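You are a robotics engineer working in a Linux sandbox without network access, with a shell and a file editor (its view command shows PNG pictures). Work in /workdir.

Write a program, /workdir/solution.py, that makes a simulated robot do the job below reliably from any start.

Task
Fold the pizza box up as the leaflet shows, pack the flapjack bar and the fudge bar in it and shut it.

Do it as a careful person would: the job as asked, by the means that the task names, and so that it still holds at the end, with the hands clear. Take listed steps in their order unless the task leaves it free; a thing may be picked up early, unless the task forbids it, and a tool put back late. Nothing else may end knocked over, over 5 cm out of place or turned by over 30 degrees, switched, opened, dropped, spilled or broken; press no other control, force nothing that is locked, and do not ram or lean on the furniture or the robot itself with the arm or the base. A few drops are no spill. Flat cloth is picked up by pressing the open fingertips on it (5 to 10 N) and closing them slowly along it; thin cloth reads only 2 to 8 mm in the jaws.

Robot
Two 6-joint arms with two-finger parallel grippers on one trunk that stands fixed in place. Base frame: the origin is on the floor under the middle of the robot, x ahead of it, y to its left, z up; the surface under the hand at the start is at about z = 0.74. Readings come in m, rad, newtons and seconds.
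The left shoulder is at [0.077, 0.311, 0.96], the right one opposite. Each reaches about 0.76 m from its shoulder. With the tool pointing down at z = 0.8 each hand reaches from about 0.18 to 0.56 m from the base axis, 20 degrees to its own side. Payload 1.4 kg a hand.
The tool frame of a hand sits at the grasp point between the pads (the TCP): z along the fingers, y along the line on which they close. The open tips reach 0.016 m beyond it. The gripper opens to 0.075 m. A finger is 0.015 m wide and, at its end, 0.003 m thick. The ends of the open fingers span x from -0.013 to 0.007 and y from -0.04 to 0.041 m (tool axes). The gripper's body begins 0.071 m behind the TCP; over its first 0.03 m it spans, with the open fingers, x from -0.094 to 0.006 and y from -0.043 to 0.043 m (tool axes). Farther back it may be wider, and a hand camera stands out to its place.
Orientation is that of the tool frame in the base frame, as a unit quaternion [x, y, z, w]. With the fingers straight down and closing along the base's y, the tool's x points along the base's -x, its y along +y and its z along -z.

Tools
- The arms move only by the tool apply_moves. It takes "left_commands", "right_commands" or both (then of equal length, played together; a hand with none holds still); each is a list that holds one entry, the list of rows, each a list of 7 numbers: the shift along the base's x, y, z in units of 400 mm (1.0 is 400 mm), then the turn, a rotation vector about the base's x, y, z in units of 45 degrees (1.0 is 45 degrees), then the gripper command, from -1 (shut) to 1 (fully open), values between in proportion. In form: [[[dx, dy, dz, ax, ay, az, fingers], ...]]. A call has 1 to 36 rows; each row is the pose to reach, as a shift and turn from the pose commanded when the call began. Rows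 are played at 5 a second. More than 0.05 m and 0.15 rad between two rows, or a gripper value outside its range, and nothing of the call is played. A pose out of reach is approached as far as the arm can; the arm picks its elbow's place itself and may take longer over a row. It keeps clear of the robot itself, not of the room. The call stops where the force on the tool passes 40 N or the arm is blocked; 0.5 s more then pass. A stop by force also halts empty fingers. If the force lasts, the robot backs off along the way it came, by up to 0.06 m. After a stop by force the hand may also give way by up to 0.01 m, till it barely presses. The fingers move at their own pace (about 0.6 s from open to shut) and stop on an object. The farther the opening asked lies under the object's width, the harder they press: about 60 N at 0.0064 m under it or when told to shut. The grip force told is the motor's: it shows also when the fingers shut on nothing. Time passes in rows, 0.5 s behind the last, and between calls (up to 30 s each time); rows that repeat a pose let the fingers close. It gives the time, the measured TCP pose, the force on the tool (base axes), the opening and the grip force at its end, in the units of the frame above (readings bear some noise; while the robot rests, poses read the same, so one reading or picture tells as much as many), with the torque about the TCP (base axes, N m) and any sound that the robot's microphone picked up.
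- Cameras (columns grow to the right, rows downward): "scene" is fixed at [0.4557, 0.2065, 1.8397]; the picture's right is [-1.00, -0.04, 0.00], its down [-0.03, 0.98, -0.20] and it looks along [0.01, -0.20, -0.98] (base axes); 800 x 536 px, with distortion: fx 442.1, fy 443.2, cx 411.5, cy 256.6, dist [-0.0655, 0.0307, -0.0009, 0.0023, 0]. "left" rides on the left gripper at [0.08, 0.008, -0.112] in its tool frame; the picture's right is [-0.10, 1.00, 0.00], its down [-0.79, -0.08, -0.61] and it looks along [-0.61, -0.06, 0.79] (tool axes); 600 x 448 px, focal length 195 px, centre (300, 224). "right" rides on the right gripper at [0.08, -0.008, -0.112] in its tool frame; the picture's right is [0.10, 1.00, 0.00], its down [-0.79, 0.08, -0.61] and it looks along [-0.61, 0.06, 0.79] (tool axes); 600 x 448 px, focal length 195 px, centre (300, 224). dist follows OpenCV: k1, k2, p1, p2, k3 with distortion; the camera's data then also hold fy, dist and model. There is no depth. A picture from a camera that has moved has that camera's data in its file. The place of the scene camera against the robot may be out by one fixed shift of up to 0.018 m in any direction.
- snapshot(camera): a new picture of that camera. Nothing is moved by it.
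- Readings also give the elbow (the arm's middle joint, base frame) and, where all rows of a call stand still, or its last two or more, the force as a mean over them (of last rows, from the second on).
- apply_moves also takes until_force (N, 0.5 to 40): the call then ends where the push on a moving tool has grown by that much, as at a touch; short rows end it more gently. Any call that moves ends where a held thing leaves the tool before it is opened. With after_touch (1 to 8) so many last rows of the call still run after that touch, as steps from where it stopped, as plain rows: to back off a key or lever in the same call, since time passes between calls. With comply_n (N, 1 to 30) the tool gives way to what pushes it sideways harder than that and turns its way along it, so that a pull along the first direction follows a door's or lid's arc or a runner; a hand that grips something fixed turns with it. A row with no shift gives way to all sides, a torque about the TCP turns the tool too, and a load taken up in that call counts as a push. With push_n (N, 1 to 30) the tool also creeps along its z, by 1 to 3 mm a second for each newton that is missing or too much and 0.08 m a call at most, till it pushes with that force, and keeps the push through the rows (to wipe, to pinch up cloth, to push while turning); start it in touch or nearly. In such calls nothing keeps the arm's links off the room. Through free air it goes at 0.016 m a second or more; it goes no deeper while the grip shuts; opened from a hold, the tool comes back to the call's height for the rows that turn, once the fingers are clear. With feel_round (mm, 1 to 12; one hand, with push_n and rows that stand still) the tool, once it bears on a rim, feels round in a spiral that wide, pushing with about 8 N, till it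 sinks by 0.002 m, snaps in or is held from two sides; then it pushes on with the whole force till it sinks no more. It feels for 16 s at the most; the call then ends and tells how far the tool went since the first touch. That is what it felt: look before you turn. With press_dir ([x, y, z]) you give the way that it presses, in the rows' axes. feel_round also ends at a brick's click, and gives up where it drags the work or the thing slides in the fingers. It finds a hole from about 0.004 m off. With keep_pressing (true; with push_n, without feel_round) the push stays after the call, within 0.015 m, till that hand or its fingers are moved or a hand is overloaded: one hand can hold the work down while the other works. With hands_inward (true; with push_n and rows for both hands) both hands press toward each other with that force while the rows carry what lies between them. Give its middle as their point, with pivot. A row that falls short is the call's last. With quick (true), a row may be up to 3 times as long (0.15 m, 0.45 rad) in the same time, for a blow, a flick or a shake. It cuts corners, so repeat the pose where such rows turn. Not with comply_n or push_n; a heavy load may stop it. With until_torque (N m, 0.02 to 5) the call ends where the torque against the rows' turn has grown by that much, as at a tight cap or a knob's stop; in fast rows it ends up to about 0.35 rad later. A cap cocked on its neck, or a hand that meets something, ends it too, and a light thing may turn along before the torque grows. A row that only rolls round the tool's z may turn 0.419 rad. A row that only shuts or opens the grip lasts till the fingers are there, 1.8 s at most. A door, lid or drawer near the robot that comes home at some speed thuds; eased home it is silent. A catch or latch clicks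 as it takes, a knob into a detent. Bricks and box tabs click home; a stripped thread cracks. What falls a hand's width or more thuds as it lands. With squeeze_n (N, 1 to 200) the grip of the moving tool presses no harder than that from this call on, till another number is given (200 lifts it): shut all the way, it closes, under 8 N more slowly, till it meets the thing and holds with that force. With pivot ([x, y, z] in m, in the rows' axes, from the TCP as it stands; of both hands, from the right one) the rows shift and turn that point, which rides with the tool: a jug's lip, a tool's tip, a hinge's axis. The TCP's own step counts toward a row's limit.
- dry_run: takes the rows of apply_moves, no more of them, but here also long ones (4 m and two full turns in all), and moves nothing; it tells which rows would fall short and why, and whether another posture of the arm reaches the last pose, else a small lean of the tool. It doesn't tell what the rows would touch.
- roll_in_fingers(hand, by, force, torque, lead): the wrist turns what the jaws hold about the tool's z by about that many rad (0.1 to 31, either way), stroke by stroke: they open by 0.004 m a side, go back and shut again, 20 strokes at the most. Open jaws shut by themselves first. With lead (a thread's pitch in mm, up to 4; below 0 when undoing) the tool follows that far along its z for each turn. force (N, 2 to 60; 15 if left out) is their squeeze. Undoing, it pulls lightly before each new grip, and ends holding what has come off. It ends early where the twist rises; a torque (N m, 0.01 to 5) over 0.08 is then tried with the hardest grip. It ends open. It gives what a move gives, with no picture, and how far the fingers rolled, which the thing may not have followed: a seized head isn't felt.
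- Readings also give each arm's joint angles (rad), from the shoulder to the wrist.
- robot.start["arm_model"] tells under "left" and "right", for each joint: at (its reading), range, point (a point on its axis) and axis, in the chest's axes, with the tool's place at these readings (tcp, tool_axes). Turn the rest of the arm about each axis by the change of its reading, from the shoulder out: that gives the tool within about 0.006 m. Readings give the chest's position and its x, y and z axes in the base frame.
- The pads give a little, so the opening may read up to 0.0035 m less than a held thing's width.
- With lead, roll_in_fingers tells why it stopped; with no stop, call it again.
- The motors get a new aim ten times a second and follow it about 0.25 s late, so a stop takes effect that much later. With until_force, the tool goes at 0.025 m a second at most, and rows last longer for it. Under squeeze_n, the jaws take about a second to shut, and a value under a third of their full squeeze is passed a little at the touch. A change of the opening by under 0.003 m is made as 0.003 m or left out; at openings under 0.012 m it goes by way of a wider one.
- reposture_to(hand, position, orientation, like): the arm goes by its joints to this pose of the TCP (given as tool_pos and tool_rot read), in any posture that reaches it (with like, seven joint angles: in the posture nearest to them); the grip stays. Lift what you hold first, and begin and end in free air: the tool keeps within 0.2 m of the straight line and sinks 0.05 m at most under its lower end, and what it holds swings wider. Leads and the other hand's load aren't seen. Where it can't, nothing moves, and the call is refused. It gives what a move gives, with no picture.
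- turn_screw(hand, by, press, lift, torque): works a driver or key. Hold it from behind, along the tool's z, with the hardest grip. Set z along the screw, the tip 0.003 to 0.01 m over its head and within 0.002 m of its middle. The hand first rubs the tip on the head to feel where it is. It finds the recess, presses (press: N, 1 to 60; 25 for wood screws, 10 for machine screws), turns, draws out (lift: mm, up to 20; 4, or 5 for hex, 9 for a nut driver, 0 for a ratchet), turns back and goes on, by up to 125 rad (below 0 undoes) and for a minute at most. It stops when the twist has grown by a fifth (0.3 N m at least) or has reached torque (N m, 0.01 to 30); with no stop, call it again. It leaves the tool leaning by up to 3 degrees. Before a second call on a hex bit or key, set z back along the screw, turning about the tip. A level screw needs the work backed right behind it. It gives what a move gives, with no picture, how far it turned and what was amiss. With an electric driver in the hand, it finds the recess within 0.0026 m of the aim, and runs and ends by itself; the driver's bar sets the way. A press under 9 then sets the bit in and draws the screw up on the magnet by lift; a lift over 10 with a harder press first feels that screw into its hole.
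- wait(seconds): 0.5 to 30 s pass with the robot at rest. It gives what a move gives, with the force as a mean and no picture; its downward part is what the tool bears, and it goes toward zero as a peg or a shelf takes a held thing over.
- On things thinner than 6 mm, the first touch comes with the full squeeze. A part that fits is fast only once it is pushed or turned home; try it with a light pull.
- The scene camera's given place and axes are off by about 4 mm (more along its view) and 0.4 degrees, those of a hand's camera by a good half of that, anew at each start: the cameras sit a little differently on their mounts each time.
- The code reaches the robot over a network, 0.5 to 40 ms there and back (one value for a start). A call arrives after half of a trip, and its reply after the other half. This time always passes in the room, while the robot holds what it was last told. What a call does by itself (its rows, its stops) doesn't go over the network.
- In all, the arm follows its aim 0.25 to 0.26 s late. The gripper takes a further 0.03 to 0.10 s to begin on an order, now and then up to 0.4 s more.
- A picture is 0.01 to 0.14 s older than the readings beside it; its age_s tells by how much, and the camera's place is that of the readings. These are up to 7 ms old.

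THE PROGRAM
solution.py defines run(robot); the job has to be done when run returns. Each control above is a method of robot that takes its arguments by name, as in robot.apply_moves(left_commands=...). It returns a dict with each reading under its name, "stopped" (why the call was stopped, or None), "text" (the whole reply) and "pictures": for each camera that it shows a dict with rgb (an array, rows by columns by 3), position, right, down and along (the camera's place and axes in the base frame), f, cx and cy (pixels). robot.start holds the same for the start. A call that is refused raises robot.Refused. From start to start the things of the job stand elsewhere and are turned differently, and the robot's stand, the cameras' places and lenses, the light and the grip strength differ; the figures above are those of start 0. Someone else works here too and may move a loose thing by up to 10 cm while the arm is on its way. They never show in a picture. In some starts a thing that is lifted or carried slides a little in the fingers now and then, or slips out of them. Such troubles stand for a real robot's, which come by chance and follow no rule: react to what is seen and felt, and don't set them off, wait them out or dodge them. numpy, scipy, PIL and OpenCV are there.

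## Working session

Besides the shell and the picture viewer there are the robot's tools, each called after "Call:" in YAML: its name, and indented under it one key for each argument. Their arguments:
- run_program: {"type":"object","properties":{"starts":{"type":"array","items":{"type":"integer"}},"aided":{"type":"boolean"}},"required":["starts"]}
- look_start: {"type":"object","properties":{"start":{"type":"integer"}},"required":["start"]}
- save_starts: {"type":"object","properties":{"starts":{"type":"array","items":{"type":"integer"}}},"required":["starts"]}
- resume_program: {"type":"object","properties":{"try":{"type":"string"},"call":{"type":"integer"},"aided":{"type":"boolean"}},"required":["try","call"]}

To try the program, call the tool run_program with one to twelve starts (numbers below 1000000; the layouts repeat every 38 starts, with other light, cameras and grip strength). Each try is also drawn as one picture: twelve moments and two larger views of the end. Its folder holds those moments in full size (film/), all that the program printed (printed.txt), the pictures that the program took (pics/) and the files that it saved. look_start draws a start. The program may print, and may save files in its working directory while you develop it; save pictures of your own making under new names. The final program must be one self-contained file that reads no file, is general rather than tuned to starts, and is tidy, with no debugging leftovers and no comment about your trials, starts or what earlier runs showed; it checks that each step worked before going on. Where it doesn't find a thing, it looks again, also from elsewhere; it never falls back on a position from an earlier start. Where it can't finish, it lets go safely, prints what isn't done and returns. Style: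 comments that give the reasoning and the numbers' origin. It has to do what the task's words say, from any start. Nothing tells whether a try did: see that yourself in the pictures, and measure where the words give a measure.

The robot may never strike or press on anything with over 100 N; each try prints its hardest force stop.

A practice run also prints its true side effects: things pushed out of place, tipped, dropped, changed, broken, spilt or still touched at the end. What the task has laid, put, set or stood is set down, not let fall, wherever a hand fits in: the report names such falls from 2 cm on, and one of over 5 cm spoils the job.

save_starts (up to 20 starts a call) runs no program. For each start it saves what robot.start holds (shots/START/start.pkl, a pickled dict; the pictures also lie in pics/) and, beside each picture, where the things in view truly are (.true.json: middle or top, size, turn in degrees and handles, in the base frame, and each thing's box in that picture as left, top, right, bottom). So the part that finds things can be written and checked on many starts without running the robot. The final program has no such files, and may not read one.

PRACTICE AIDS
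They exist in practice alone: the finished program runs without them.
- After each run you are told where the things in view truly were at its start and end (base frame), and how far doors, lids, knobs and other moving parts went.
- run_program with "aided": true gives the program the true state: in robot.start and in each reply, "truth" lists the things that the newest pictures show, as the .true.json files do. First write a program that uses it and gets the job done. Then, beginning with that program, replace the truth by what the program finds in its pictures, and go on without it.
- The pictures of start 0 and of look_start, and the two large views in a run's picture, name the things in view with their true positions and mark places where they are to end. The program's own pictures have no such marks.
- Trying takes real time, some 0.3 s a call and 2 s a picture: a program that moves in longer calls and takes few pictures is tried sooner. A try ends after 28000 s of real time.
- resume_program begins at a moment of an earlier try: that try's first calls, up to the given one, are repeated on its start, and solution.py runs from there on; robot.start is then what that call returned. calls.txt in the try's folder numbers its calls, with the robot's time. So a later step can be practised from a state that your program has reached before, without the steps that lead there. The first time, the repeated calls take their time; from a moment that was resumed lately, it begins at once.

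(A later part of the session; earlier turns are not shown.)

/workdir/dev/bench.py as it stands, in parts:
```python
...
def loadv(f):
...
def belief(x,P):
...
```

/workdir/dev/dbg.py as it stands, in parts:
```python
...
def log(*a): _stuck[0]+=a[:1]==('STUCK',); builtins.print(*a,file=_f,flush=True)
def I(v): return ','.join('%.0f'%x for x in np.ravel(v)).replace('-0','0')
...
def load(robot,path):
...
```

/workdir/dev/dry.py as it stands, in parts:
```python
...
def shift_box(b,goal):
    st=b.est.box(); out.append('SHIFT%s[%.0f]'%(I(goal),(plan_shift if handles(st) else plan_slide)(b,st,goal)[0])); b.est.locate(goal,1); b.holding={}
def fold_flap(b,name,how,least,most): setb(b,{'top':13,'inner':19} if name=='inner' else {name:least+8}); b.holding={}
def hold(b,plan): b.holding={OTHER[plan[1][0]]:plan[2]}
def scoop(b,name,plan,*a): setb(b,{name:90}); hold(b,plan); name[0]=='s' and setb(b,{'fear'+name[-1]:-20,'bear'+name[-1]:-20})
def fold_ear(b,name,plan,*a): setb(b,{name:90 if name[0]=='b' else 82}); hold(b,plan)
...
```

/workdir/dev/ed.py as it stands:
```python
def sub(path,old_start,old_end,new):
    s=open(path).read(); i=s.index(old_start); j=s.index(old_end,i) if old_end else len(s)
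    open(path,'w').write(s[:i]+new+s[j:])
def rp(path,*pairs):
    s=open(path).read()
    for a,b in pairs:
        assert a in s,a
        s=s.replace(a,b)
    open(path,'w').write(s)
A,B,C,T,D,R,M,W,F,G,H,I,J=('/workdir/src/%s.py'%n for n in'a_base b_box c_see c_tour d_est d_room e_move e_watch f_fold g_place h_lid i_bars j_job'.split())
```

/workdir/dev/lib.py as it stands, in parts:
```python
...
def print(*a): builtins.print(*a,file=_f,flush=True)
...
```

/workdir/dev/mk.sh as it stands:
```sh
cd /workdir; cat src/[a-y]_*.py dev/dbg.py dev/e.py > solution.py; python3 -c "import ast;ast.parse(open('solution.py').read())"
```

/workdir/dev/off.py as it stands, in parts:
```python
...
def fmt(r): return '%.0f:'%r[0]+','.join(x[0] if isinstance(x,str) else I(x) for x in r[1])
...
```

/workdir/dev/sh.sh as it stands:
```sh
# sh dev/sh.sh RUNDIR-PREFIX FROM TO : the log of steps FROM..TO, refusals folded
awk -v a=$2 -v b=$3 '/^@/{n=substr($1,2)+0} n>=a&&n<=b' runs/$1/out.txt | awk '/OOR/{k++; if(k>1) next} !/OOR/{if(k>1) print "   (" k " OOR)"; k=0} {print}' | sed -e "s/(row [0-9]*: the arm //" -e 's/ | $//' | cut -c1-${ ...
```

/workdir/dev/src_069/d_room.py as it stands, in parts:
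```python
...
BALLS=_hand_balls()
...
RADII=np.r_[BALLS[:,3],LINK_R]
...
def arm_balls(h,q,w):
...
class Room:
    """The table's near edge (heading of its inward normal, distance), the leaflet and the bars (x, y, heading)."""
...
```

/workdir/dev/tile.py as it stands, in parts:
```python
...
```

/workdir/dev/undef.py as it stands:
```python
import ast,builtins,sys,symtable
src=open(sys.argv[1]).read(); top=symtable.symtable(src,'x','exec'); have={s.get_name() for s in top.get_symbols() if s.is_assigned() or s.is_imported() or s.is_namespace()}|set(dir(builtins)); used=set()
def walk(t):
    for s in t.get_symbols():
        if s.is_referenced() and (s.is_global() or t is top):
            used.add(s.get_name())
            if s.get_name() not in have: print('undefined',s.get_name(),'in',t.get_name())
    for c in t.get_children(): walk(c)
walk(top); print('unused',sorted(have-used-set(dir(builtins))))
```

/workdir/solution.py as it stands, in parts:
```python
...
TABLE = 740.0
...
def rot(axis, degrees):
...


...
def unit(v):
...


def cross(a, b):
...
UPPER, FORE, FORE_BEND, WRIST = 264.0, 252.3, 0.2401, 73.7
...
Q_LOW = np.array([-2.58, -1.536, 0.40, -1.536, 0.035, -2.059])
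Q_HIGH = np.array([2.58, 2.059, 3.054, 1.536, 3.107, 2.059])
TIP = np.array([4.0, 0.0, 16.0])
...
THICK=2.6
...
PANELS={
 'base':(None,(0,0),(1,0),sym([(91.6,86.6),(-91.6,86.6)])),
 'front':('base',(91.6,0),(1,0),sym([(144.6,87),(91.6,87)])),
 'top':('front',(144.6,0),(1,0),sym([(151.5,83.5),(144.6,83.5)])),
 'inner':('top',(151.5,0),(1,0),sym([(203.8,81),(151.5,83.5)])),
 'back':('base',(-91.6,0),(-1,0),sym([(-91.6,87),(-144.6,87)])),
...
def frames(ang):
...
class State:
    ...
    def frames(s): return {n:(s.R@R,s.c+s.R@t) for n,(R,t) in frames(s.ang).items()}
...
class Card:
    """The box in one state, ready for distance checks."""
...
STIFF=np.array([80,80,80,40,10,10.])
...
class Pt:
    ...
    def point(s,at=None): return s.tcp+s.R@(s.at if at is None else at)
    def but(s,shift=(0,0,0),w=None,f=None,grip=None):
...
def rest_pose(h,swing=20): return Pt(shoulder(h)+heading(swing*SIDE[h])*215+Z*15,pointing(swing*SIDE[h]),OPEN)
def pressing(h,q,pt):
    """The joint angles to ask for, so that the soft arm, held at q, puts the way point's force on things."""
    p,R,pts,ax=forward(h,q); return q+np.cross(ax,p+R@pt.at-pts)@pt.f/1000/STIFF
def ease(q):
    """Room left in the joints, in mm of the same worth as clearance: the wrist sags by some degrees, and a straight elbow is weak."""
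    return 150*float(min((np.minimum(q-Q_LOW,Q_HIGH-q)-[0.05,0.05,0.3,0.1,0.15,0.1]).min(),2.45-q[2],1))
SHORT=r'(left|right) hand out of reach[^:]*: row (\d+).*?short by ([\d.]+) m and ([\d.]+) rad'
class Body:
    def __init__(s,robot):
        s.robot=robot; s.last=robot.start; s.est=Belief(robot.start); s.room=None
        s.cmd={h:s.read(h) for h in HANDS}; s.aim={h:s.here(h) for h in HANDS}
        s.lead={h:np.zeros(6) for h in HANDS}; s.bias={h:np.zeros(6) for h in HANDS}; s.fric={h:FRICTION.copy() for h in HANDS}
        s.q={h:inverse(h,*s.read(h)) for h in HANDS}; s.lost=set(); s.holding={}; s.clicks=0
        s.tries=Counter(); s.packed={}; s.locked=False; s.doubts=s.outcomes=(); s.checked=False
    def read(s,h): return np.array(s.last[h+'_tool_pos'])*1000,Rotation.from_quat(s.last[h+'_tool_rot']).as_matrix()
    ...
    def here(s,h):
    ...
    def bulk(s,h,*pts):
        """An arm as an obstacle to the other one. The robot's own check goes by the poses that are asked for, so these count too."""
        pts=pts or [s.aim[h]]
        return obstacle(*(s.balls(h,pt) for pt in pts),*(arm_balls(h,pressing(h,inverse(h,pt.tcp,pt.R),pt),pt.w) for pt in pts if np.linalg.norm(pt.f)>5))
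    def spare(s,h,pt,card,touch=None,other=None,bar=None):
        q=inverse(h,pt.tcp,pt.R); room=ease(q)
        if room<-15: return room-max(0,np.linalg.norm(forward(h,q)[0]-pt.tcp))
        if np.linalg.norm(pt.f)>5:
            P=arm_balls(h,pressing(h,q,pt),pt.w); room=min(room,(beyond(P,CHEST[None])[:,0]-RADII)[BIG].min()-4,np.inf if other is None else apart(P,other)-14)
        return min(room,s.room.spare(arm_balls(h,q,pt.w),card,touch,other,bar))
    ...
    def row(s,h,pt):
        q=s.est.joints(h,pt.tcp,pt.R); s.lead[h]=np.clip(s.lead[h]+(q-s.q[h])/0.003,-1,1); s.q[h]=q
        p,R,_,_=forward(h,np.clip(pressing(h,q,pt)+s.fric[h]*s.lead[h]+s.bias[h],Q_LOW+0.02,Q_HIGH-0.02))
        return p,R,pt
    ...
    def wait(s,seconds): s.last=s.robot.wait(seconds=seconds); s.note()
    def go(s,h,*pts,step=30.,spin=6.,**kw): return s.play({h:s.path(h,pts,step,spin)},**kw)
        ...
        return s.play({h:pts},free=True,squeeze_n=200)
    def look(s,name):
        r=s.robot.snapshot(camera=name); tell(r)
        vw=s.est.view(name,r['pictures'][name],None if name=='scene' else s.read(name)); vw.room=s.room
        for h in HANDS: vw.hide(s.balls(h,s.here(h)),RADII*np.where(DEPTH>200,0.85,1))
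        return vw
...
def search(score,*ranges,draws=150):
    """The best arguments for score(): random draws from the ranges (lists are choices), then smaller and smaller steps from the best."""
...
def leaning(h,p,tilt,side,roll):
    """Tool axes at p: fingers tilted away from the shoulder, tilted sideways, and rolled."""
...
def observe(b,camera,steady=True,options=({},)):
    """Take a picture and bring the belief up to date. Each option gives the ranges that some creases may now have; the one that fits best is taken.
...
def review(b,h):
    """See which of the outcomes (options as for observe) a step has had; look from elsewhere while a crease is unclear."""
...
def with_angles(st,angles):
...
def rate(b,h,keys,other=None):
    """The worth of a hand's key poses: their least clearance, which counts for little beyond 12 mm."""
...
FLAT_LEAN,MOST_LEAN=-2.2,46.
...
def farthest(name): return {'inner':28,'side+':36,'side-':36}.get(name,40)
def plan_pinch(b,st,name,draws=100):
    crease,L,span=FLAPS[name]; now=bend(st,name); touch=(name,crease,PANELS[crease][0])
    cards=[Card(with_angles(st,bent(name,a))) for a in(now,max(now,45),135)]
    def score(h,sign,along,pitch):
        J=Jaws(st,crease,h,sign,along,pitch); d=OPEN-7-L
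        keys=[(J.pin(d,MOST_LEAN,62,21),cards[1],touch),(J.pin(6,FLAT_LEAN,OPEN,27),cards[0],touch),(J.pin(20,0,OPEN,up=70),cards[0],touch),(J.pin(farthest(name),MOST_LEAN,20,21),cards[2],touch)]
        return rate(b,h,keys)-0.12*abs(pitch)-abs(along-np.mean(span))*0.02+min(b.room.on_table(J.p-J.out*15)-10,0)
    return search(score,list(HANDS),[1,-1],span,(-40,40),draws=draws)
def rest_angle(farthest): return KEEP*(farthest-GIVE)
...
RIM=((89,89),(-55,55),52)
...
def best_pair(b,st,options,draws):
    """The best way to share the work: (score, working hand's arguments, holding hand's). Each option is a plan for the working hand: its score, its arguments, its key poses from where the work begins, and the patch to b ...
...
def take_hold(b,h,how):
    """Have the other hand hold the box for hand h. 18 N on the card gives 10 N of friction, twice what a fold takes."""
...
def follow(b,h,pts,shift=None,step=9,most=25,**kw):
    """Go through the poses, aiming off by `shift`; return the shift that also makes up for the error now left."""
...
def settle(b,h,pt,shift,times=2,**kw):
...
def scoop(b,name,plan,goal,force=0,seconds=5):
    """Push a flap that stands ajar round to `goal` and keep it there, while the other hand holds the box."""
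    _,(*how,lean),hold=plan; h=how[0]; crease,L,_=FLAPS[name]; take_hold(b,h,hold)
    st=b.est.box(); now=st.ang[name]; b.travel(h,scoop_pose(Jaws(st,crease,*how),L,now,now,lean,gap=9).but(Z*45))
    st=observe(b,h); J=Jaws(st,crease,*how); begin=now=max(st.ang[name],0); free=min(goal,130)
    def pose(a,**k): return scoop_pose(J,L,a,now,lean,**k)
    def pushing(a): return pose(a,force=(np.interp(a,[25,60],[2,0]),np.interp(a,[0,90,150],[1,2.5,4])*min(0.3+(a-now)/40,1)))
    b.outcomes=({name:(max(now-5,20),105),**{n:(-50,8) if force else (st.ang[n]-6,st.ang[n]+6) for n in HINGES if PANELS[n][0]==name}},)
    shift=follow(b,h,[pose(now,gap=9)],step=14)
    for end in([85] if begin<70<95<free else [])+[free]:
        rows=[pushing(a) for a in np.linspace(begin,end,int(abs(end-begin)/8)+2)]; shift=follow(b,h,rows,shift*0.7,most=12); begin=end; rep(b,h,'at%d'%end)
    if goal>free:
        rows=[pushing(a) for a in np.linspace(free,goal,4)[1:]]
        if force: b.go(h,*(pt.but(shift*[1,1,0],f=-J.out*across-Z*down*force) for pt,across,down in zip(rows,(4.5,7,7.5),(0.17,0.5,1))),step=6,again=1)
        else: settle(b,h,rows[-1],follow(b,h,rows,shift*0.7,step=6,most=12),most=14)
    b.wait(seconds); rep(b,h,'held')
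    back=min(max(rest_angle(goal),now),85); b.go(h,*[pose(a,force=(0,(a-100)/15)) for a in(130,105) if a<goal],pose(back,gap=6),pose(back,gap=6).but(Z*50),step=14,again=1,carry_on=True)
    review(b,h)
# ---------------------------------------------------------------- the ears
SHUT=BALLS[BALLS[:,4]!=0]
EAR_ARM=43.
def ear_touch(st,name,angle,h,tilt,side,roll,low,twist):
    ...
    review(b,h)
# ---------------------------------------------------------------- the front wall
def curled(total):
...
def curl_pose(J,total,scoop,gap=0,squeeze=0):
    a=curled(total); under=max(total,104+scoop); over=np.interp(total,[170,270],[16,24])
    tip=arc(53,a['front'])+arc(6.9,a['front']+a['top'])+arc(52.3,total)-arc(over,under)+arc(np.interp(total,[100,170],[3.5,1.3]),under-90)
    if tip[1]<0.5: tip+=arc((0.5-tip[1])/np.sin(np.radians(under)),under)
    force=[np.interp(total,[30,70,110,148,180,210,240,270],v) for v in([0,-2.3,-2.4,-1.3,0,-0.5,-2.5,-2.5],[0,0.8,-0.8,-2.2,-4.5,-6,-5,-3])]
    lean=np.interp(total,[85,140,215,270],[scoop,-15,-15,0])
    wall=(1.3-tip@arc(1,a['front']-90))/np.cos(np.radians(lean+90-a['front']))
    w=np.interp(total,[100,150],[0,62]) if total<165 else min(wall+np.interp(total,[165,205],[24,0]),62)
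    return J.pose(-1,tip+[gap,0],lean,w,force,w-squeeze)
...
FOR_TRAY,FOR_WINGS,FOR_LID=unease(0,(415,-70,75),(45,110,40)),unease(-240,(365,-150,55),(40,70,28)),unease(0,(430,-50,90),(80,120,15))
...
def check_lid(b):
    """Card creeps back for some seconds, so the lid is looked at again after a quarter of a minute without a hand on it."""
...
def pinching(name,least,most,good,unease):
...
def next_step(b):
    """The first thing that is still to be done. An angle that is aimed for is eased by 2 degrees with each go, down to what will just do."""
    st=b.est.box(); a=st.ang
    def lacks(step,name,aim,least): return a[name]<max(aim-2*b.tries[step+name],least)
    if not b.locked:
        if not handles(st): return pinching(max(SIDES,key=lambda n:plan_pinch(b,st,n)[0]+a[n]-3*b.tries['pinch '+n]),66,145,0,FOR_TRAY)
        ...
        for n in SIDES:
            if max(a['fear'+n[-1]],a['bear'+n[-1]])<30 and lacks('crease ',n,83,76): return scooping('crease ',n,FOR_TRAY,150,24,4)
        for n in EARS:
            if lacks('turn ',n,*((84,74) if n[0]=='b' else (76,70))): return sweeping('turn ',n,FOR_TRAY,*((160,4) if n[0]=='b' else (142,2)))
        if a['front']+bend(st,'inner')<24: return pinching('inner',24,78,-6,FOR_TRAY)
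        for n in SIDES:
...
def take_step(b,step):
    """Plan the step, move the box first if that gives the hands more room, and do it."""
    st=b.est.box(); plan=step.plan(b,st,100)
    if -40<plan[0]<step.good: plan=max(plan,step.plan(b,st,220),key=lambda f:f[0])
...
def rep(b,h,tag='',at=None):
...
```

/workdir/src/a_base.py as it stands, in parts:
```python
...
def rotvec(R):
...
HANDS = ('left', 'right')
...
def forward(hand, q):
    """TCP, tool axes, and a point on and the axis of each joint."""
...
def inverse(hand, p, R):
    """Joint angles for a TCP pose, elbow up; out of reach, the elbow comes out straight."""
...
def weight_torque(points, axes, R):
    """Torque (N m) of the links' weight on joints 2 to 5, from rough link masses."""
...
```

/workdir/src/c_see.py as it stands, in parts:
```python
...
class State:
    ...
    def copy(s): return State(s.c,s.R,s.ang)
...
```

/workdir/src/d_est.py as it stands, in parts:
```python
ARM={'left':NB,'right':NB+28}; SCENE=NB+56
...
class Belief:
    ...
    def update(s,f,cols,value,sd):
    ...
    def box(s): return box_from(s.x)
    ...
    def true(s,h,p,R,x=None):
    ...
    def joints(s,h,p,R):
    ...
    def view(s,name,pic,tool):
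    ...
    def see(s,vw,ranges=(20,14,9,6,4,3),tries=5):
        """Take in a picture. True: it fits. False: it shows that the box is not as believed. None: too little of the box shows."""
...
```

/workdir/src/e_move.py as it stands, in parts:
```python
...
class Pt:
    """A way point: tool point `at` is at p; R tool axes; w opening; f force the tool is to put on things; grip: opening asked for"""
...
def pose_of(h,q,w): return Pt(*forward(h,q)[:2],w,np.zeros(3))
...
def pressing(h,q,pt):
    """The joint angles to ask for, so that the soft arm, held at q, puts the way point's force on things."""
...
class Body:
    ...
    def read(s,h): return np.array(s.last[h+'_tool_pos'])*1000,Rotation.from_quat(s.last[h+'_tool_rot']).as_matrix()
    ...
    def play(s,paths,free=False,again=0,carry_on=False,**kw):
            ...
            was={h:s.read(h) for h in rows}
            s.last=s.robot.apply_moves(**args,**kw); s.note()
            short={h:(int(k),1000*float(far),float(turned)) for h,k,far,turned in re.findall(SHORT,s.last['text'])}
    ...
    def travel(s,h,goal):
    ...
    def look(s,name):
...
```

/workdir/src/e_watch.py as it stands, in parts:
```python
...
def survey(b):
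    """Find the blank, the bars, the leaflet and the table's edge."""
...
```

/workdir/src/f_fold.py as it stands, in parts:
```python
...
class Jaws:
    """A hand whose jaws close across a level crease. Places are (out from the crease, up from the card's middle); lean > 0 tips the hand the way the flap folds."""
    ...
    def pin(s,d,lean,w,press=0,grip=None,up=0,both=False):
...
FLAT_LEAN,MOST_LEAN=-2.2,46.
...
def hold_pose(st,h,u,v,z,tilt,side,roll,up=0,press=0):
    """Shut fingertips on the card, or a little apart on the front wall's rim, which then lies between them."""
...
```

```bash
cd /workdir && sh dev/sh.sh 070_start26 10 14 140 | grep -v "^@\|hold [lr] " | cut -c1-130
```

```text
#pinch inner -5:r,1,0,-26  t323 cpu26
  v40r  0.85/105  
    catch r 170,1,-9 e -2,2,-7 F 6,-1,24 w60/14
   !! row 11 (right hand): the arm was blocked (hand on s 
    d2 50,46,60 r 153,-10,29 e 0,0,0 F -3,2,1 w41/0 | inner=4 side+=87 side-=70 fear-=79
  v41r  0.79/74  ERR side+:78~2
  v42r  0.80/174  
   !! row 11 (right hand): the arm was blocked (hand on s 
    catch r 180,1,18 e 0,0,0 F -5,3,1 w66/0
  v43r  0.76/96  
   !! row 10 (right hand): the arm was blocked (hand on s 
    catch r 177,6,16 e 0,0,0 F -10,4,5 w67/0 | B438,-105,76
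  v44r  0.79/101  
   !! row 14 (right hand): the arm was blocked (hand on s 
    catch r 175,2,16 e 0,0,0 F -1,1,4 w58/2
  v45r  0.77/102  
   !! row 10 (right hand): the arm was blocked (hand on s 
    catch r 178,3,15 e 0,0,0 F -7,3,4 w66/0 | B441,-100,76
  v46r  0.79/107  
#pinch inner -6:r,1,-12,-32  t376 cpu27
  v47r  0.72/91  
   !! row 10 (right hand): the arm was blocked (hand on s 
    catch r 176,-5,15 e 0,0,0 F 2,0,6 w64/0
  v48r  0.79/77  
   !! row 10 (right hand): the arm was blocked (hand on s 
    catch r 182,-10,15 e 0,0,0 F -11,6,6 w66/0
  v49r  0.78/80  
   !! row 10 (right hand): the arm was blocked (hand on s 
    catch r 181,-7,15 e 0,0,0 F -9,5,3 w65/0
  v50r  0.75/80  
   !! row 10 (right hand): the arm was blocked (hand on s 
    catch r 173,-3,16 e 0,0,0 F -10,6,7 w68/0
  v51r  0.77/86  
   !! row 10 (right hand): the arm was blocked (hand on s 
    catch r 173,-4,16 e 0,0,0 F -8,5,4 w64/0
  v52r  0.75/84  
#pinch inner -3:l,1,-16,-32  t408 cpu29
  v53l  0.81/108  
    catch l 175,-13,-6 e 5,2,-5 F 3,10,32 w64/14
    d6 50,40,62 l 145,-17,-3 e 7,-2,1 F 0,1,24 w50/14 | top=4 inner=49
  v54l  0.75/103 top=-0 inner=23 
    d13 70,39,60 l 133,-14,-3 e 1,1,1 F 0,2,22 w48/3 | top=6 inner=78
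  v55l  0.79/105 top=1 inner=37 ERR top:14~2 inner:24~4
#true side- 14:r,-1,-3,-7,7 hold 107,12,0,17,-16,40 t437 cpu31
  v56l  0.83/197  ERR top:14~2 inner:24~3
  v57r  0.88/126  ERR top:14~2 inner:23~3
    at102 r -6,-86,28 e -3,-6,-11 F 0,-4,-1 w34/2 | side-=92
    held r -6,-85,28 e -4,-2,-19 F 1,-6,-2 w35/2
  v58r  0.92/144 side-=86 ERR top:14~3 inner:23~3
roll the front only 2
  places 16 best 6
#roll the front 2:l,1,-29,-19,-40 hold -23,13,0,20,5,-31 t455 cpu59
  v59r  0.85/223  ERR top:14~3 inner:23~3
  v60l  0.75/79  ERR top:13~3 inner:23~3
    80 l 156,-23,50 e 0,6,-8 F 2,0,-5 w0/38 | front=14 top=7 inner=62
    115 l 108,-27,84 e -9,2,4 F 1,0,0 w19/0 | front=0 top=-0 inner=38
    148 l 80,-28,74 e 3,1,-5 F 1,3,0 w59/0
    180 l 71,-24,41 e 13,5,-19 F 2,6,1 w59/0
    205 l 66,-21,26 e 7,8,-18 F 1,2,1 w38/0
    down l 85,-15,3 e -3,18,-16 F 3,4,4 w19/0 | fear-=96
    hard l 91,-20,4 e 0,11,-13 F -3,-5,0 w2/53 | side-=84 fear-=94 B446,-102,75
  v61l  0.86/217 fear-=81 ERR top:14~6
  v62l  0.82/113  ERR inner:23~4
  v63l  0.81/127  ERR inner:23~4
```

```bash
cd /workdir && sh dev/sh.sh 070_start26 15 18 140 | grep "^#\|   80 \|  115 " | cut -c1-130; grep -n "^@1[04] " runs/070_start26/out.txt; python3 dev/tile.py view/a.jpg 3 0.75 runs/070_start26/v043_*.jpg runs/070_start26/v060_*.jpg runs/070_start9/v045_*.jpg runs/070_start9/v048_*.jpg runs/070_start9/v052_*.jpg runs/070_start26/film/05*
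```

```text
#roll the front 2:l,1,-23,-18,-40 hold -40,0,0,20,5,-18 t538 cpu91
    80 l 156,-21,54 e -1,2,-4 F 2,0,-4 w0/40 | front=13 top=7 inner=61
    115 l 108,-17,83 e -9,6,2 F 2,9,-1 w19/0 | front=1 top=-0 inner=38
#true side- 12:r,-1,36,-16,6 hold 29,42,0,12,-3,-65 t620 cpu99
#roll the front 1:l,1,-35,-21,-40 hold -27,40,0,14,-10,-64 t640 cpu105
    80 l 156,-32,51 e 0,3,-7 F 4,-8,-3 w0/40 | front=15 top=7 inner=60
    115 l 118,-31,77 e 1,4,-3 F 3,8,0 w19/1 | front=18 top=10 inner=78
#roll the front -0:l,1,-43,-24,-39 hold -41,27,0,22,9,26 t709 cpu120
    80 l 148,-40,58 e -8,3,0 F 2,-3,-2 w0/41 | inner=86
    115 l 110,-38,79 e -7,5,-1 F 0,2,0 w19/0 | inner=76
89:@10 323.2
143:@14 454.8
```

View /workdir/view/a.jpg

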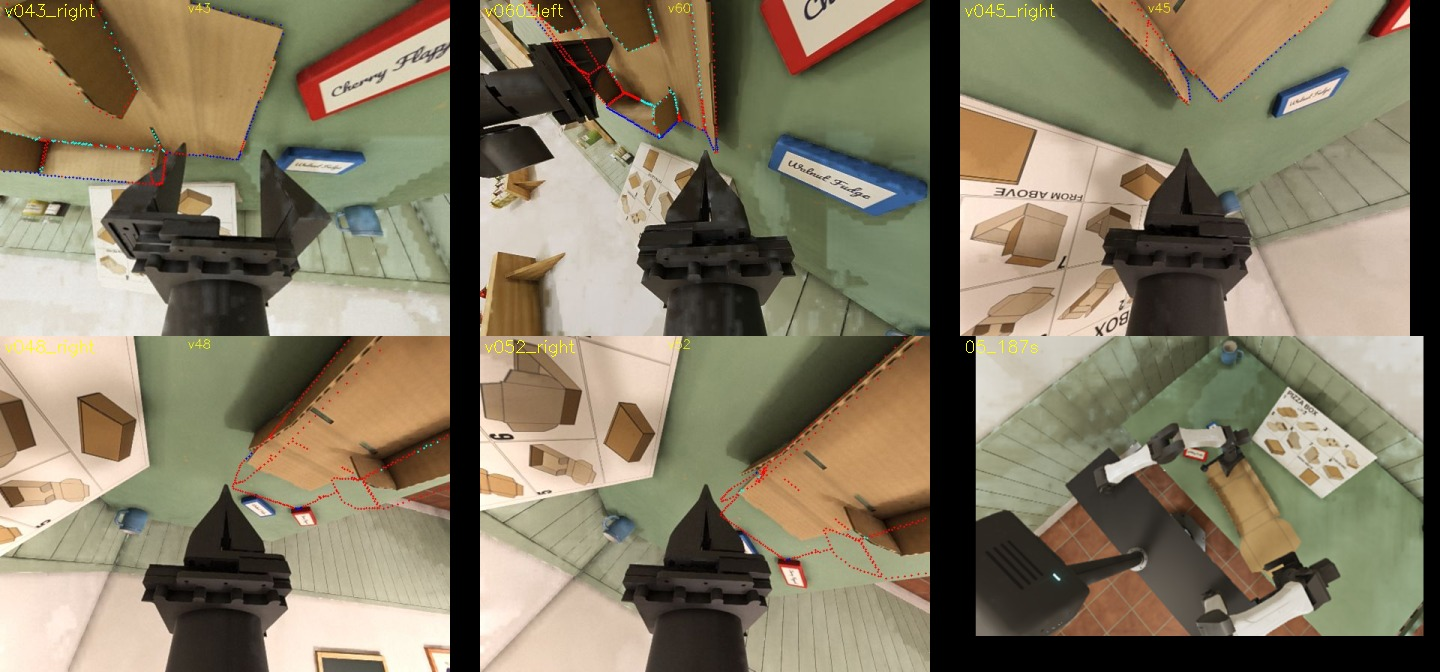

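```bash
cd /workdir && cat > dev/t26.py <<'E'
exec(open('/workdir/dev/bench.py').read().split("if __name__")[0])
np.set_printoptions(precision=2)
for f,hold in(('070_start9/v045',(-123,0,0,21,-6,-48)),('070_start9/v048',(-122,17,0,15,-9,-79)),('070_start9/v052',(-119,10,0,21,6,-99)),('070_start9/v040',None)):
    name,pic,tool,priors,T=loadv('/workdir/runs/%s.pkl'%f); x,P,a,k=priors[0]; e=belief(x,P); q=inverse(name,*tool)
    print(f,I(tool[0]),q,'age',pic.get('age_s'),'wt',weight_torque(*forward(name,q)[2:],tool[1]),'err',I(e.true(name,*tool)[0]-tool[0]))
    if not hold: continue
    pt=hold_pose(e.box(),'left',*hold,press=18); A=arm_balls('left',inverse('left',pt.tcp,pt.R),0); Bq=arm_balls(name,q,0)
    D=cdist(A,Bq)-RADII[:,None]-RADII; i,j=np.unravel_index(D.argmin(),D.shape); print('  gap %.0f'%D.min(),i-len(BALLS),j-len(BALLS),I(A[i]),I(Bq[j]))
    o=ARM[name]; e.P[o+22:o+25,o+22:o+25]+=np.eye(3)*15**2; e.P[o+25:o+28,o+25:o+28]+=np.eye(3)*0.12**2
    vw=e.view(name,pic,tool); print('  ',e.see(vw,(45,30,20,12,8,5,4,3),tries=25),'%.2f %.0f'%(vw.share,vw.count),I(e.x[o+22:o+25]),np.degrees(e.x[o+25:o+28]))
E
python3 dev/t26.py; awk '$2>352 && $2<378' runs/070_start9/calls.txt | tr '\n' ';' | sed 's/apply_moves/m/g'
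```

```text
070_start9/v045 591,-175,830 [0.16 1.18 0.59 1.08 1.45 0.4 ] age 0.037 wt [12.21  5.03  0.45  0.07] err -1,2,2
  gap 25 13 2 315,-235,952 261,-267,1035
   True 0.78 57 9,1,19 [ 1.61 -6.96  0.65]
070_start9/v048 594,-176,825 [ 0.21  1.24  0.48  1.18  1.33 -0.74] age 0.041 wt [12.29  4.94  0.38  0.14] err -3,1,1
  gap 16 13 2 302,-220,944 263,-257,1024
   True 0.91 74 18,8,32 [ 0.85 -5.36 -0.26]
070_start9/v052 594,-184,827 [ 0.33  1.26  0.47  1.19  1.75 -0.79] age 0.03 wt [12.31  4.91  0.34 -0.11] err -4,2,-1
  gap 13 13 2 256,-213,929 258,-233,1020
   True 0.84 78 17,10,27 [ 3.19 -6.09 -0.42]
070_start9/v040 438,35,840 [0.46 0.65 1.58 0.58 1.33 0.81] age 0.021 wt [9.42 4.69 0.51 0.14] err -0,5,-4
160 353.7 s m;161 356.5 s m;162 363.5 s m;163 365.2 s m;164 365.3 s snapshot;165 366.9 s m;166 368.4 s m;167 372.1 s m;168 372.2 s snapshot;169 374.1 s m;170 374.8 s m;171 377.5 s m;
```

```bash
cd /workdir && cat > dev/e.py <<'E'
def run(robot):
    b=Body(robot); survey(b); h='right'
    for q2 in(1.0,0.75,0.6,0.48,0.6,0.9):
        q=np.array([0.21,1.24-(q2-0.48)*0.55,q2,1.18-(q2-0.48)*0.45,1.33,-0.74]); b.travel(h,pose_of(h,q,0)); vw=b.look(h); e=copy.deepcopy(b.est); o=ARM[h]
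        e.P[o+22:o+25,o+22:o+25]+=np.eye(3)*15**2; e.P[o+25:o+28,o+25:o+28]+=np.eye(3)*0.12**2
        ok=e.see(vw,(45,30,20,12,8,5,4,3),tries=25)
        log(q2,I(b.read(h)[0]),ok,'%.2f %.0f'%(vw.share,vw.count),I(e.x[o+22:o+25]),np.degrees(e.x[o+25:o+28]),I(np.degrees(np.delete(b.last[h+'_joint angles'],2)-inverse(h,*b.read(h)))),I(b.last[h+'_force']))
    log(b.robot.start['arm_model'][h])
E
sh dev/mk.sh
```

```text
(no output)
```

Call:
run_program:
  starts: [9]
  aided: true

```text
start 9: the program ran to its end; ended at 44 s after 30 calls; force stops 0; side effects: none; picture: runs/071_start9/film.png
truly, at the start (base frame, m): pizza box middle [0.403, -0.129, 0.741], turned 116.0 degrees; flapjack bar middle [0.57, 0.179, 0.748], turned 94.0 degrees; pizza box inside top [0.401, -0.129, 0.743], turned 116.0 degrees; fudge bar middle [0.67, 0.077, 0.748], turned 99.0 degrees; pizza box back wall middle [0.296, -0.181, 0.741], turned to -0.0 degrees (shut 90.0, open 0.0); pizza box left back ear middle [0.347, -0.282, 0.741], turned to 0.0 degrees (shut 90.0, open 0.0); pizza box left side middle [0.453, -0.23, 0.741], turned to 0.0 degrees (shut 90.0, open 0.0); pizza box right back ear middle [0.247, -0.079, 0.741], turned to 0.0 degrees (shut 90.0, open 0.0); pizza box right side middle [0.352, -0.027, 0.741], turned to 0.0 degrees (shut 90.0, open 0.0); pizza box lid middle [0.195, -0.231, 0.741], turned to 0.0 degrees (shut 90.0, open 0.0); pizza box left lid wing middle [0.238, -0.325, 0.741], turned to 0.0 degrees (shut 90.0, open 0.0); pizza box front wall middle [0.509, -0.076, 0.741], turned to -0.0 degrees (shut 90.0, open 0.0); pizza box right lid wing middle [0.147, -0.14, 0.741], turned to 0.0 degrees (shut 90.0, open 0.0);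 pizza box left front ear middle [0.558, -0.178, 0.741], turned to -0.0 degrees (shut 90.0, open 0.0); pizza box wall top middle [0.535, -0.063, 0.741], turned to -0.0 degrees (shut 90.0, open 0.0); pizza box right front ear middle [0.458, 0.025, 0.741], turned to -0.0 degrees (shut 90.0, open 0.0)
truly, at the end (base frame, m): pizza box middle [0.403, -0.129, 0.741], turned 116.0 degrees; flapjack bar middle [0.57, 0.179, 0.748], turned 94.0 degrees; pizza box inside top [0.401, -0.129, 0.743], turned 116.0 degrees; fudge bar middle [0.67, 0.077, 0.748], turned 99.0 degrees; pizza box left front ear middle [0.558, -0.178, 0.741], turned to -0.0 degrees (shut 90.0, open 0.0); pizza box left side middle [0.453, -0.23, 0.741], turned to 0.0 degrees (shut 90.0, open 0.0); pizza box front wall middle [0.509, -0.076, 0.741], turned to -0.0 degrees (shut 90.0, open 0.0); pizza box wall top middle [0.535, -0.063, 0.741], turned to -0.0 degrees (shut 90.0, open 0.0); pizza box inner wall middle [0.562, -0.05, 0.741], turned to -0.0 degrees (shut 90.0, open 0.0); pizza box left back ear middle [0.347, -0.282, 0.741], turned to 0.0 degrees (shut 90.0, open 0.0); pizza box right front ear middle [0.458, 0.025, 0.741], turned to -0.0 degrees (shut 90.0, open 0.0); pizza box back wall middle [0.296, -0.181, 0.741], turned to -0.0 degrees (shut 90.0, open 0.0); leaflet middle [0.705, -0.367, 0.873], turned -144.0 degrees; pizza box right side middle [0.352, -0.027, 0.741], turned to 0.0 degrees (shut 90.0, open 0.0); pizza box right back ear middle [0.247, -0.079, 0.741], turned to 0.0 degrees (shut 90.0, open 0.0); pizza box left lid wing middle [0.238, -0.325, 0.741], turned to 0.0 degrees (shut 90.0, open 0.0)
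truly, parts that move: pizza box back wall turns from 90 (shut) to 0 (open) degrees: -0 at the start, -0 to -0 on the way, -0 at the end; pizza box left back ear turns from 90 (shut) to 0 (open) degrees: 0 at the start, 0 to 0 on the way, 0 at the end; pizza box left side turns from 90 (shut) to 0 (open) degrees: 0 at the start, 0 to 0 on the way, 0 at the end; pizza box right back ear turns from 90 (shut) to 0 (open) degrees: 0 at the start, 0 to 0 on the way, 0 at the end; pizza box right side turns from 90 (shut) to 0 (open) degrees: 0 at the start, 0 to 0 on the way, 0 at the end; pizza box lid turns from 90 (shut) to 0 (open) degrees: 0 at the start, 0 to 0 on the way, 0 at the end; pizza box left lid wing turns from 90 (shut) to 0 (open) degrees: 0 at the start, 0 to 0 on the way, 0 at the end; pizza box front wall turns from 90 (shut) to 0 (open) degrees: -0 at the start, -0 to -0 on the way, -0 at the end
```

```bash
cd /workdir && tail -7 runs/071_start9/out.txt | cut -c1-200
```

```text
1.0 561,-180,835 True 0.90 107 -1,4,0 [-0.2 -0.5  0.4] 0,0,0,0,0,0 -11,-1,0
0.75 572,-177,821 True 0.90 102 16,7,19 [ 1.  -4.6  0.2] 0,0,-1,0,0,0 0,0,1
0.6 545,-184,774 True 0.90 122 17,8,25 [ 1.2 -7.1  0.7] 0,0,1,0,0,0 4,1,0
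0.48 554,-181,782 True 0.87 125 -15,1,0 [-0.5 -0.4  0.8] 0,0,-1,0,0,0 2,1,0
0.6 546,-183,785 True 0.93 136 -17,0,0 [-0.6 -0.3  0.8] 0,0,0,0,0,0 5,1,0
0.9 578,-177,836 True 0.92 135 -42,-4,-24 [-1.5  4.1  0.8] 0,0,0,0,0,0 5,1,-1
{'at': [0.34278, 0.32236, 0.0, 1.56312, 1.27147, 1.56102, 0.33755], 'range': [[-2.58309, 3.01942], [-1.53589, 2.05949], [0.0, 0.0], [0.03491, 3.05433], [-1.53589, 1.53589], [0.03491, 3.10669], [-2.059
```

```bash
cd /workdir && tail -14 runs/071_start9/calls.txt | tr '\n' ';'; grep '!!' runs/071_start9/out.txt | cut -c1-200; ls runs/071_start9/pics | tail -12 | tr '\n' ' '; cat > dev/t27.py <<'E'
exec(open('/workdir/dev/off.py').read())
for q2 in(1.0,0.75,0.6,0.48):
    q=np.array([0.21,1.24-(q2-0.48)*0.55,q2,1.18-(q2-0.48)*0.45,1.33,-0.74]); print(I(forward('right',q)[0]))
for f in sorted(glob.glob('/workdir/runs/071_start9/pics/*right.json'))[-6:]:
    j=json.load(open(f)); print({k:(np.round(v,3).tolist() if k!='camera' else v) for k,v in j.items() if k in('position','along','age_s')})
E
python3 dev/t27.py; python3 dev/tile.py view/a.jpg 3 0.6 $(ls runs/071_start9/pics/*right.png | tail -6)
```

```text
17 35.8 s snapshot;18 37.0 s apply_moves;19 37.0 s snapshot;20 38.2 s apply_moves;21 39.0 s reposture_to;22 39.0 s snapshot;23 40.0 s apply_moves;24 40.7 s reposture_to;25 40.7 s snapshot;26 41.7 s apply_moves;27 42.4 s reposture_to;28 42.5 s snapshot;29 44.1 s apply_moves;30 44.1 s snapshot;022_right.json 022_right.png 024_right.json 024_right.png 027_right.json 027_right.png 030_right.json 030_right.png 034_right.json 034_right.png 036_right.json 036_right.png 558,-183,833
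579,-178,831
588,-176,828
593,-175,825
{'position': [0.514, -0.278, 0.92], 'along': [0.355, 0.731, -0.583], 'age_s': 0.026}
{'position': [0.529, -0.274, 0.908], 'along': [0.328, 0.727, -0.602], 'age_s': 0.017}
{'position': [0.515, -0.277, 0.87], 'along': [0.235, 0.707, -0.667], 'age_s': 0.042}
{'position': [0.52, -0.276, 0.875], 'along': [0.263, 0.714, -0.649], 'age_s': 0.022}
{'position': [0.515, -0.277, 0.881], 'along': [0.242, 0.709, -0.663], 'age_s': 0.013}
{'position': [0.528, -0.275, 0.918], 'along': [0.377, 0.738, -0.56], 'age_s': 0.039}
```

View /workdir/view/a.jpg

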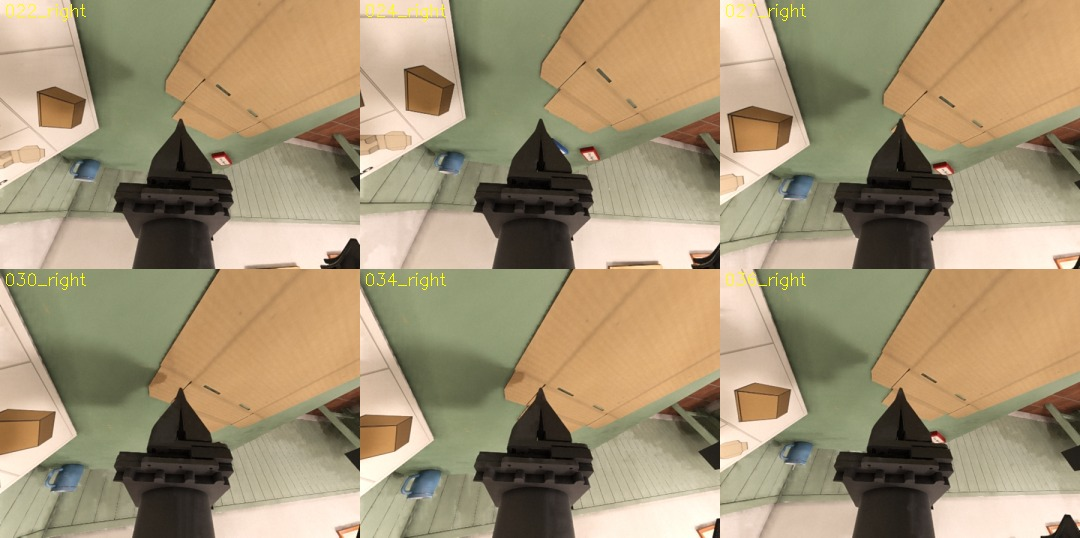

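```bash
cd /workdir && cat >> dev/off.py <<'E'
def load(path):
    b=Body.__new__(Body); d,e,aim=pickle.load(open('/workdir/runs/'+path+'.pkl','rb')); b.stretch={h:0 for h in HANDS}; b.__dict__.update(d)
    r=Room.__new__(Room); r.__dict__.update(b.room); b.room=r
    b.est=Belief.__new__(Belief); b.est.__dict__.update(e); b.aim={}
    for h,a in aim.items(): b.aim[h]=Pt.__new__(Pt); b.aim[h].__dict__.update(a)
    return b
E
cat > dev/t28.py <<'E'
exec(open('/workdir/dev/off.py').read())
np.set_printoptions(precision=2)
for ck,cr,how in(('070_start26/ck_10','top',('right',1,0,-26)),('070_start26/ck_11','top',('right',1,-12,-32)),('070_start26/ck_12','top',('left',1,-16,-32)),('070_start26/ck_1','side-',('right',-1,0,0)),('070_start9/ck_2','side+',('right',1,0,0)),('069_start26/ck_20','wing+',('right',1,-246,0))):
    b=load(ck); J=Jaws(b.est.box(),cr,*how); h=J.h; pt=J.pin(6,FLAT_LEAN,70,27,None,-3,True); q=b.est.joints(h,pt.tcp,pt.R); qc=pressing(h,q,pt); p,R=forward(h,q)[:2]; p2,R2=forward(h,qc)[:2]
    print(ck,h,'q2 %.2f/%.2f'%(inverse(h,pt.tcp,pt.R)[2],q[2]),'off',I(p2-p),'%.0f'%np.linalg.norm(p2-p),'turn %.2f'%np.linalg.norm(rotvec(R2@R.T)),qc-q)
for ck in('070_start26/ck_10','070_start9/ck_10','069_start9/ck_10','069_start26/ck_10'):
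    b=load(ck)
    for h in HANDS:
        out=[]
        for az,roll in((0,0),(-35,0),(0,60),(0,-60)):
            q=np.array([np.radians(az),1.05,0.9,1.0,1.57,np.radians(roll)]); p,R=forward(h,q)[:2]; out.append(516*(np.cos((b.est.joints(h,p,R)[2]-.24)/2)-np.cos(.33)))
        print(h,I(out),end='  ')
    print()
E
python3 dev/t28.py; grep -h blocked runs/070_start26/printed.txt runs/0[56]*/out.txt | head -2 | cut -c1-300
```

```text
070_start26/ck_10 right q2 0.73/0.78 off -70,-49,-114 143 turn 0.32 [ 0.    0.18  0.1   0.03 -0.08 -0.  ]
070_start26/ck_11 right q2 0.71/0.77 off -78,-50,-123 154 turn 0.35 [ 0.    0.19  0.1   0.04 -0.12 -0.  ]
070_start26/ck_12 left q2 1.67/1.64 off -86,44,-94 135 turn 0.32 [ 0.    0.16  0.1   0.06 -0.02 -0.01]
070_start26/ck_1 right q2 1.00/1.04 off -60,-4,-81 101 turn 0.23 [ 0.    0.15  0.07 -0.02 -0.09 -0.  ]
070_start9/ck_2 right q2 1.46/1.34 off -29,-27,-56 69 turn 0.14 [ 0.    0.13  0.05 -0.04  0.    0.01]
069_start26/ck_20 right q2 2.09/2.11 off -27,-19,-28 44 turn 0.11 [ 0.    0.09  0.04 -0.03 -0.02  0.  ]
left 6,5,6,6  right -3,-2,-4,-3  
left -6,-4,-6,-6  right 15,9,15,15  
left -7,-4,-7,-7  right 14,9,14,14  
left 7,6,7,7  right -3,-1,-3,-3  
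   !! row 3 (right hand): the arm was blocked (hand on so 
   !! row 10 (left hand): the arm was blocked (hand on so 
```

```bash
cd /workdir && : > dev/e.py && python3 - <<'E'
exec(open('/workdir/dev/ed.py').read())
sub(M,"def pressing(","SHORT=",'''def pressing(h,q,pt):
    """How far the joints' aims must lie beyond q, so that the soft arm puts the way point's force on things."""
    p,R,pts,ax=forward(h,q); return np.cross(ax,p+R@pt.at-pts)@pt.f/1000/STIFF
def span(q): return (UPPER+FORE)*np.cos((q[2]-FORE_BEND)/2)
def ease(q,stretch):
    """Room left in the joints, in mm of the same worth as clearance. The wrist sags by some degrees, and the arm gives way when more than 502 mm are asked for between shoulder and wrist."""
    return float(min(150*min((np.minimum(q-Q_LOW,Q_HIGH-q)-[0.05,0.05,0,0.1,0.15,0.1]).min(),2.45-q[2]),2*(502-span(q)-stretch)))
MOST_LAG=0.17
''')
rp(M,("arm_balls(h,pressing(h,inverse(h,pt.tcp,pt.R),pt),pt.w) for pt in pts if","arm_balls(h,(q:=inverse(h,pt.tcp,pt.R))+pressing(h,q,pt),pt.w) for pt in pts if"),
("room=ease(q)","room=ease(q,s.stretch[h])"),
("P=arm_balls(h,pressing(h,q,pt),pt.w); room=min(room,","lag=pressing(h,q,pt); P=arm_balls(h,q+lag,pt.w); room=min(room,500*(MOST_LAG-abs(lag[1])),"),
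("        p,R,_,_=forward(h,np.clip(pressing(h,q,pt)+s.fric","        lag=pressing(h,q,pt); lag/=max(abs(lag[1])/(MOST_LAG-0.008),1)\n        p,R,_,_=forward(h,np.clip(q+lag+s.fric"),
("s.checked=False","s.checked=False; s.stretch={h:0. for h in HANDS}"),
("    def look(s,name):","""    def gauge(s):
        \"\"\"How much farther than the true reach each arm's motors must go, by what the pictures have told of its errors.\"\"\"
        q=np.array([0.2,1.0,1.0,0.95,1.57,0]); s.stretch={h:span(s.est.joints(h,*forward(h,q)[:2]))-span(q) for h in HANDS}
    def look(s,name):"""))
rp(J,("    st=b.est.box(); plan=step.plan(b,st,100)","    b.gauge(); st=b.est.box(); plan=step.plan(b,st,100)"),
("<24: return pinching('inner',24,78,-6,FOR_TRAY)","<21: return pinching('inner',21,70,3,FOR_TRAY)"),("FOR_TRAY,150,24,4)","FOR_TRAY,147,24,4)"))
rp(F,("touch=(name,crease,PANELS[crease][0])\n","touch=(name,crease,PANELS[crease][0])+('fear+','fear-')*(name=='inner')\n"),
("(J.pin(farthest(name),MOST_LEAN,20,21),cards[2],touch)]\n        return rate(b,h,keys)","(J.pin(farthest(name),MOST_LEAN,20,21),cards[2],touch)]\n        if name=='inner': keys=[(J.pin(10,42,60,21),cards[1],touch),*keys[1:3]]\n        return rate(b,h,keys)"),
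("""        if force: b.go(h,*(pt.but(shift*[1,1,0],f=-J.out*across-Z*down*force) for pt,across,down in zip(rows,(4.5,7,7.5),(0.17,0.5,1))),step=6,again=1)
        else: settle(b,h,rows[-1],follow(b,h,rows,shift*0.7,step=6,most=12),most=14)""",
"""        if force:
            rows=[rows[0].but(shift*[1,1,0],f=-J.out*4.5-Z*4)]
            for down in range(8,force+1,4):
                pt=pose(goal).but(shift*[1,1,0],f=-J.out*7-Z*down); b.go(h,*rows,pt,pt,step=6,again=1); rows=[]; rep(b,h,str(down))
                if b.here(h).point(pt.at)[2]<pt.point()[2]+1: break
        else: settle(b,h,rows[-1],follow(b,h,rows,shift*0.7,step=6,most=12),most=14)"""),
("over=np.interp(total,[170,270],[16,24])","over=np.interp(total,[125,175,270],[29,18,24])"),
("([0,-2.3,-2.4,-1.3,0,-0.5,-2.5,-2.5],[0,0.8,-0.8,-2.2,-4.5,-6,-5,-3])","([0,-3,-3.2,-1.8,0,-0.5,-2.5,-2.5],[0,1.2,-0.3,-2.2,-4.5,-6,-5,-3])"))
sub(F,"EAR_ARM=43.","# ---------------------------------------------------------------- the front wall",'''EAR_ARM=45.
def ear_touch(st,name,angle,h,tilt,side,roll,low,twist,lead):
    """Shut fingers against the outer face of an ear: the fingertip's place, the tool's axes, the way to push, and where on the ear they bear (from its crease, above the side's)."""
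    su,sv=(1 if name[0]=='f' else -1),(1 if name[-1]=='+' else -1); F,t=with_angles(st,{name:angle}).frames()[name]; push=unit(F[:,2]*[1,1,0])
    R=rot(cross(push,Z),lead)@rot(Z,su*sv*twist*(70-angle))@leaning(h,st.c+st.R@[88.2*su,86.6*sv,0],tilt,side,roll)
    L=(SHUT[:,:3]-TIP+4*X)@R.T@F; r=SHUT[:,3]; along,up=EAR_ARM+su*L[:,0],low+sv*L[:,1]
    deep=np.where((along<60+0.7*r)&(up<51+0.7*r),L[:,2]+r,-99); i=deep.argmax(); soft=np.exp((deep-deep[i])/1.5)
    return t+F@[(88.2+EAR_ARM)*su,(86.6+low)*sv,-deep[i]-THICK/2],R,push,soft@along/soft.sum(),soft@up/soft.sum(),deep[i]
def ear_pose(st,name,angle,*how,gap=0,up=0,push=0):
    p,R,n=ear_touch(st,name,angle,*how)[:3]; p[2]=max(p[2],TABLE+12)
    return Pt(p-n*gap+Z*up,R,0,TIP-4*X,n*push)
def plan_ear(b,st,name,goal=142,draws=100):
    touch=(name,'base','back','front'); start=st.ang[name]; stages=[a for a in(15,65,110,goal) if a>start]; cards=[Card(with_angles(st,{name:a})) for a in(start,*stages)]
    def keys(*how): return [(ear_pose(st,name,start,*how,gap=9,up=60),cards[0],()),(ear_pose(st,name,start,*how,gap=4),cards[0],touch),*((ear_pose(st,name,a,*how),c,touch) for a,c in zip(stages,cards[1:]))]
    def tipping(*how):
        """A push high on the ear and near its crease tips the side wall. Early in the sweep that jams the ear's corner on the floor, late it bends the wall back out."""
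        bear=np.array([ear_touch(st,name,a,*how)[3:] for a in(max(start,10),130)])
        return [16*(start<45),6]@np.maximum(bear[:,1]/np.maximum(bear[:,0],10)-0.45,0)+0.25*np.maximum(bear[:,2]-12,0).sum()
    def plan(h):
        score,how=search(lambda *x:rate(b,h,keys(h,*x))-tipping(h,*x)-0.04*np.hypot(*x[:2]),(-20,45),(-35,35),(-100,100),(11,28),(0,0.9),(0,25),draws=draws*3//2)
        return score,[h]+how,keys(h,*how),RIM if st.ang['front']>60 else ((-125,60) if name[0]=='f' else (-60,125),(-65,65),0)
    return best_pair(b,st,[plan(h) for h in HANDS],draws)
def fold_ear(b,name,plan,goal,seconds):
    """Sweep an ear round to `goal` with shut fingers, while the other hand holds the box."""
    _,how,hold=plan; h=how[0]; side=PANELS[name][0]; take_hold(b,h,hold)
    st=b.est.box(); b.travel(h,ear_pose(st,name,st.ang[name],*how,gap=9,up=60)); st=observe(b,h); start=last=st.ang[name]
    def pose(a,**k): return ear_pose(st,name,a,*how,**k)
    b.outcomes=({name:(start-10,125),**({} if b.locked else {side:(st.ang[side]-13,st.ang[side]+5)})},)
    shift=follow(b,h,[pose(start,gap=9,up=60),pose(start,gap=9,up=3)],step=14,most=10)
    for end in(a for a in(50,goal) if a>start):
        rows=[pose(a,push=0.5+1.5*max(a,0)/140,up=np.interp(a,[0,70,140],[0,4,-1])) for a in np.linspace(last,end,int((end-last)/10)+2)]
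        shift=follow(b,h,rows,shift*0.7,step=15,most=10); last=end; rep(b,h,'at%d'%end)
        if np.linalg.norm(b.err)>22: break
    else: settle(b,h,rows[-1],shift,most=12); b.wait(seconds); rep(b,h,'held')
    back=min(last-45,80); b.go(h,*(pose(a,push=1) for a in(140,120,100) if a<last-10),pose(back,gap=3,up=3),pose(back,gap=3,up=62),step=14,again=1,carry_on=True)
    review(b,h)
''')
rp('/workdir/dev/dry.py',("b.holding={}\ndef hold","b.holding={}\ndef check_lid(b): b.checked=True\ndef hold"),("{'top':13,'inner':19}","{'top':5,'inner':20}"),("-20,'bear'+name[-1]:-20","-10,'bear'+name[-1]:-10"),("{name:90}); hold","{name:87 if name[0]=='s' else 90}); hold"))
E
sh dev/mk.sh; python3 dev/undef.py solution.py; cat > dev/t29.py <<'E'
exec(open('/workdir/dev/off.py').read())
for ck,names in(('070_start9/ck_5',('bear+','bear-','fear+','fear-')),('070_start26/ck_6',('bear+','bear-','fear+','fear-'))):
    b=load(ck); b.gauge(); st=b.est.box()
    for n in names:
        t=time.process_time(); p=plan_ear(b,st,n,160 if n[0]=='b' else 142); print(n,fmt(p),'%.2f'%p[1][5],[I(ear_touch(st,n,a,*p[1])[3:]) for a in(10,130)],'%.1fs'%(time.process_time()-t))
b=load('070_start26/ck_10'); b.gauge(); print(fmt(plan_pinch(b,b.est.box(),'inner')))
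E
python3 dev/t29.py
```

```text
unused ['I1', 'box_state', 'finger', 'os', 'resume', 'run']
bear+ 0:l,18,-14,-25,11,0,19 0.00 ['44,24,4', '46,40,10'] 3.0s
bear- 6:r,-12,-8,-74,18,0,22 0.03 ['43,24,5', '42,47,11'] 2.5s
fear+ 8:l,26,13,23,13,0,20 0.21 ['44,20,3', '45,45,13'] 3.3s
fear- 1:r,18,-4,55,23,0,4 0.22 ['53,48,23', '54,41,9'] 2.7s
bear+ 5:r,-3,26,-93,16,0,3 0.02 ['63,43,24', '45,20,4'] 2.4s
bear- 10:r,30,28,-35,15,0,7 0.35 ['51,23,5', '45,18,2'] 2.1s
fear+ 13:l,7,2,97,16,0,25 0.04 ['47,22,3', '45,20,4'] 3.8s
fear- 6:l,42,-35,42,24,0,0 0.00 ['60,40,15', '44,26,2'] 3.2s
-1:l,1,-14,-28
```

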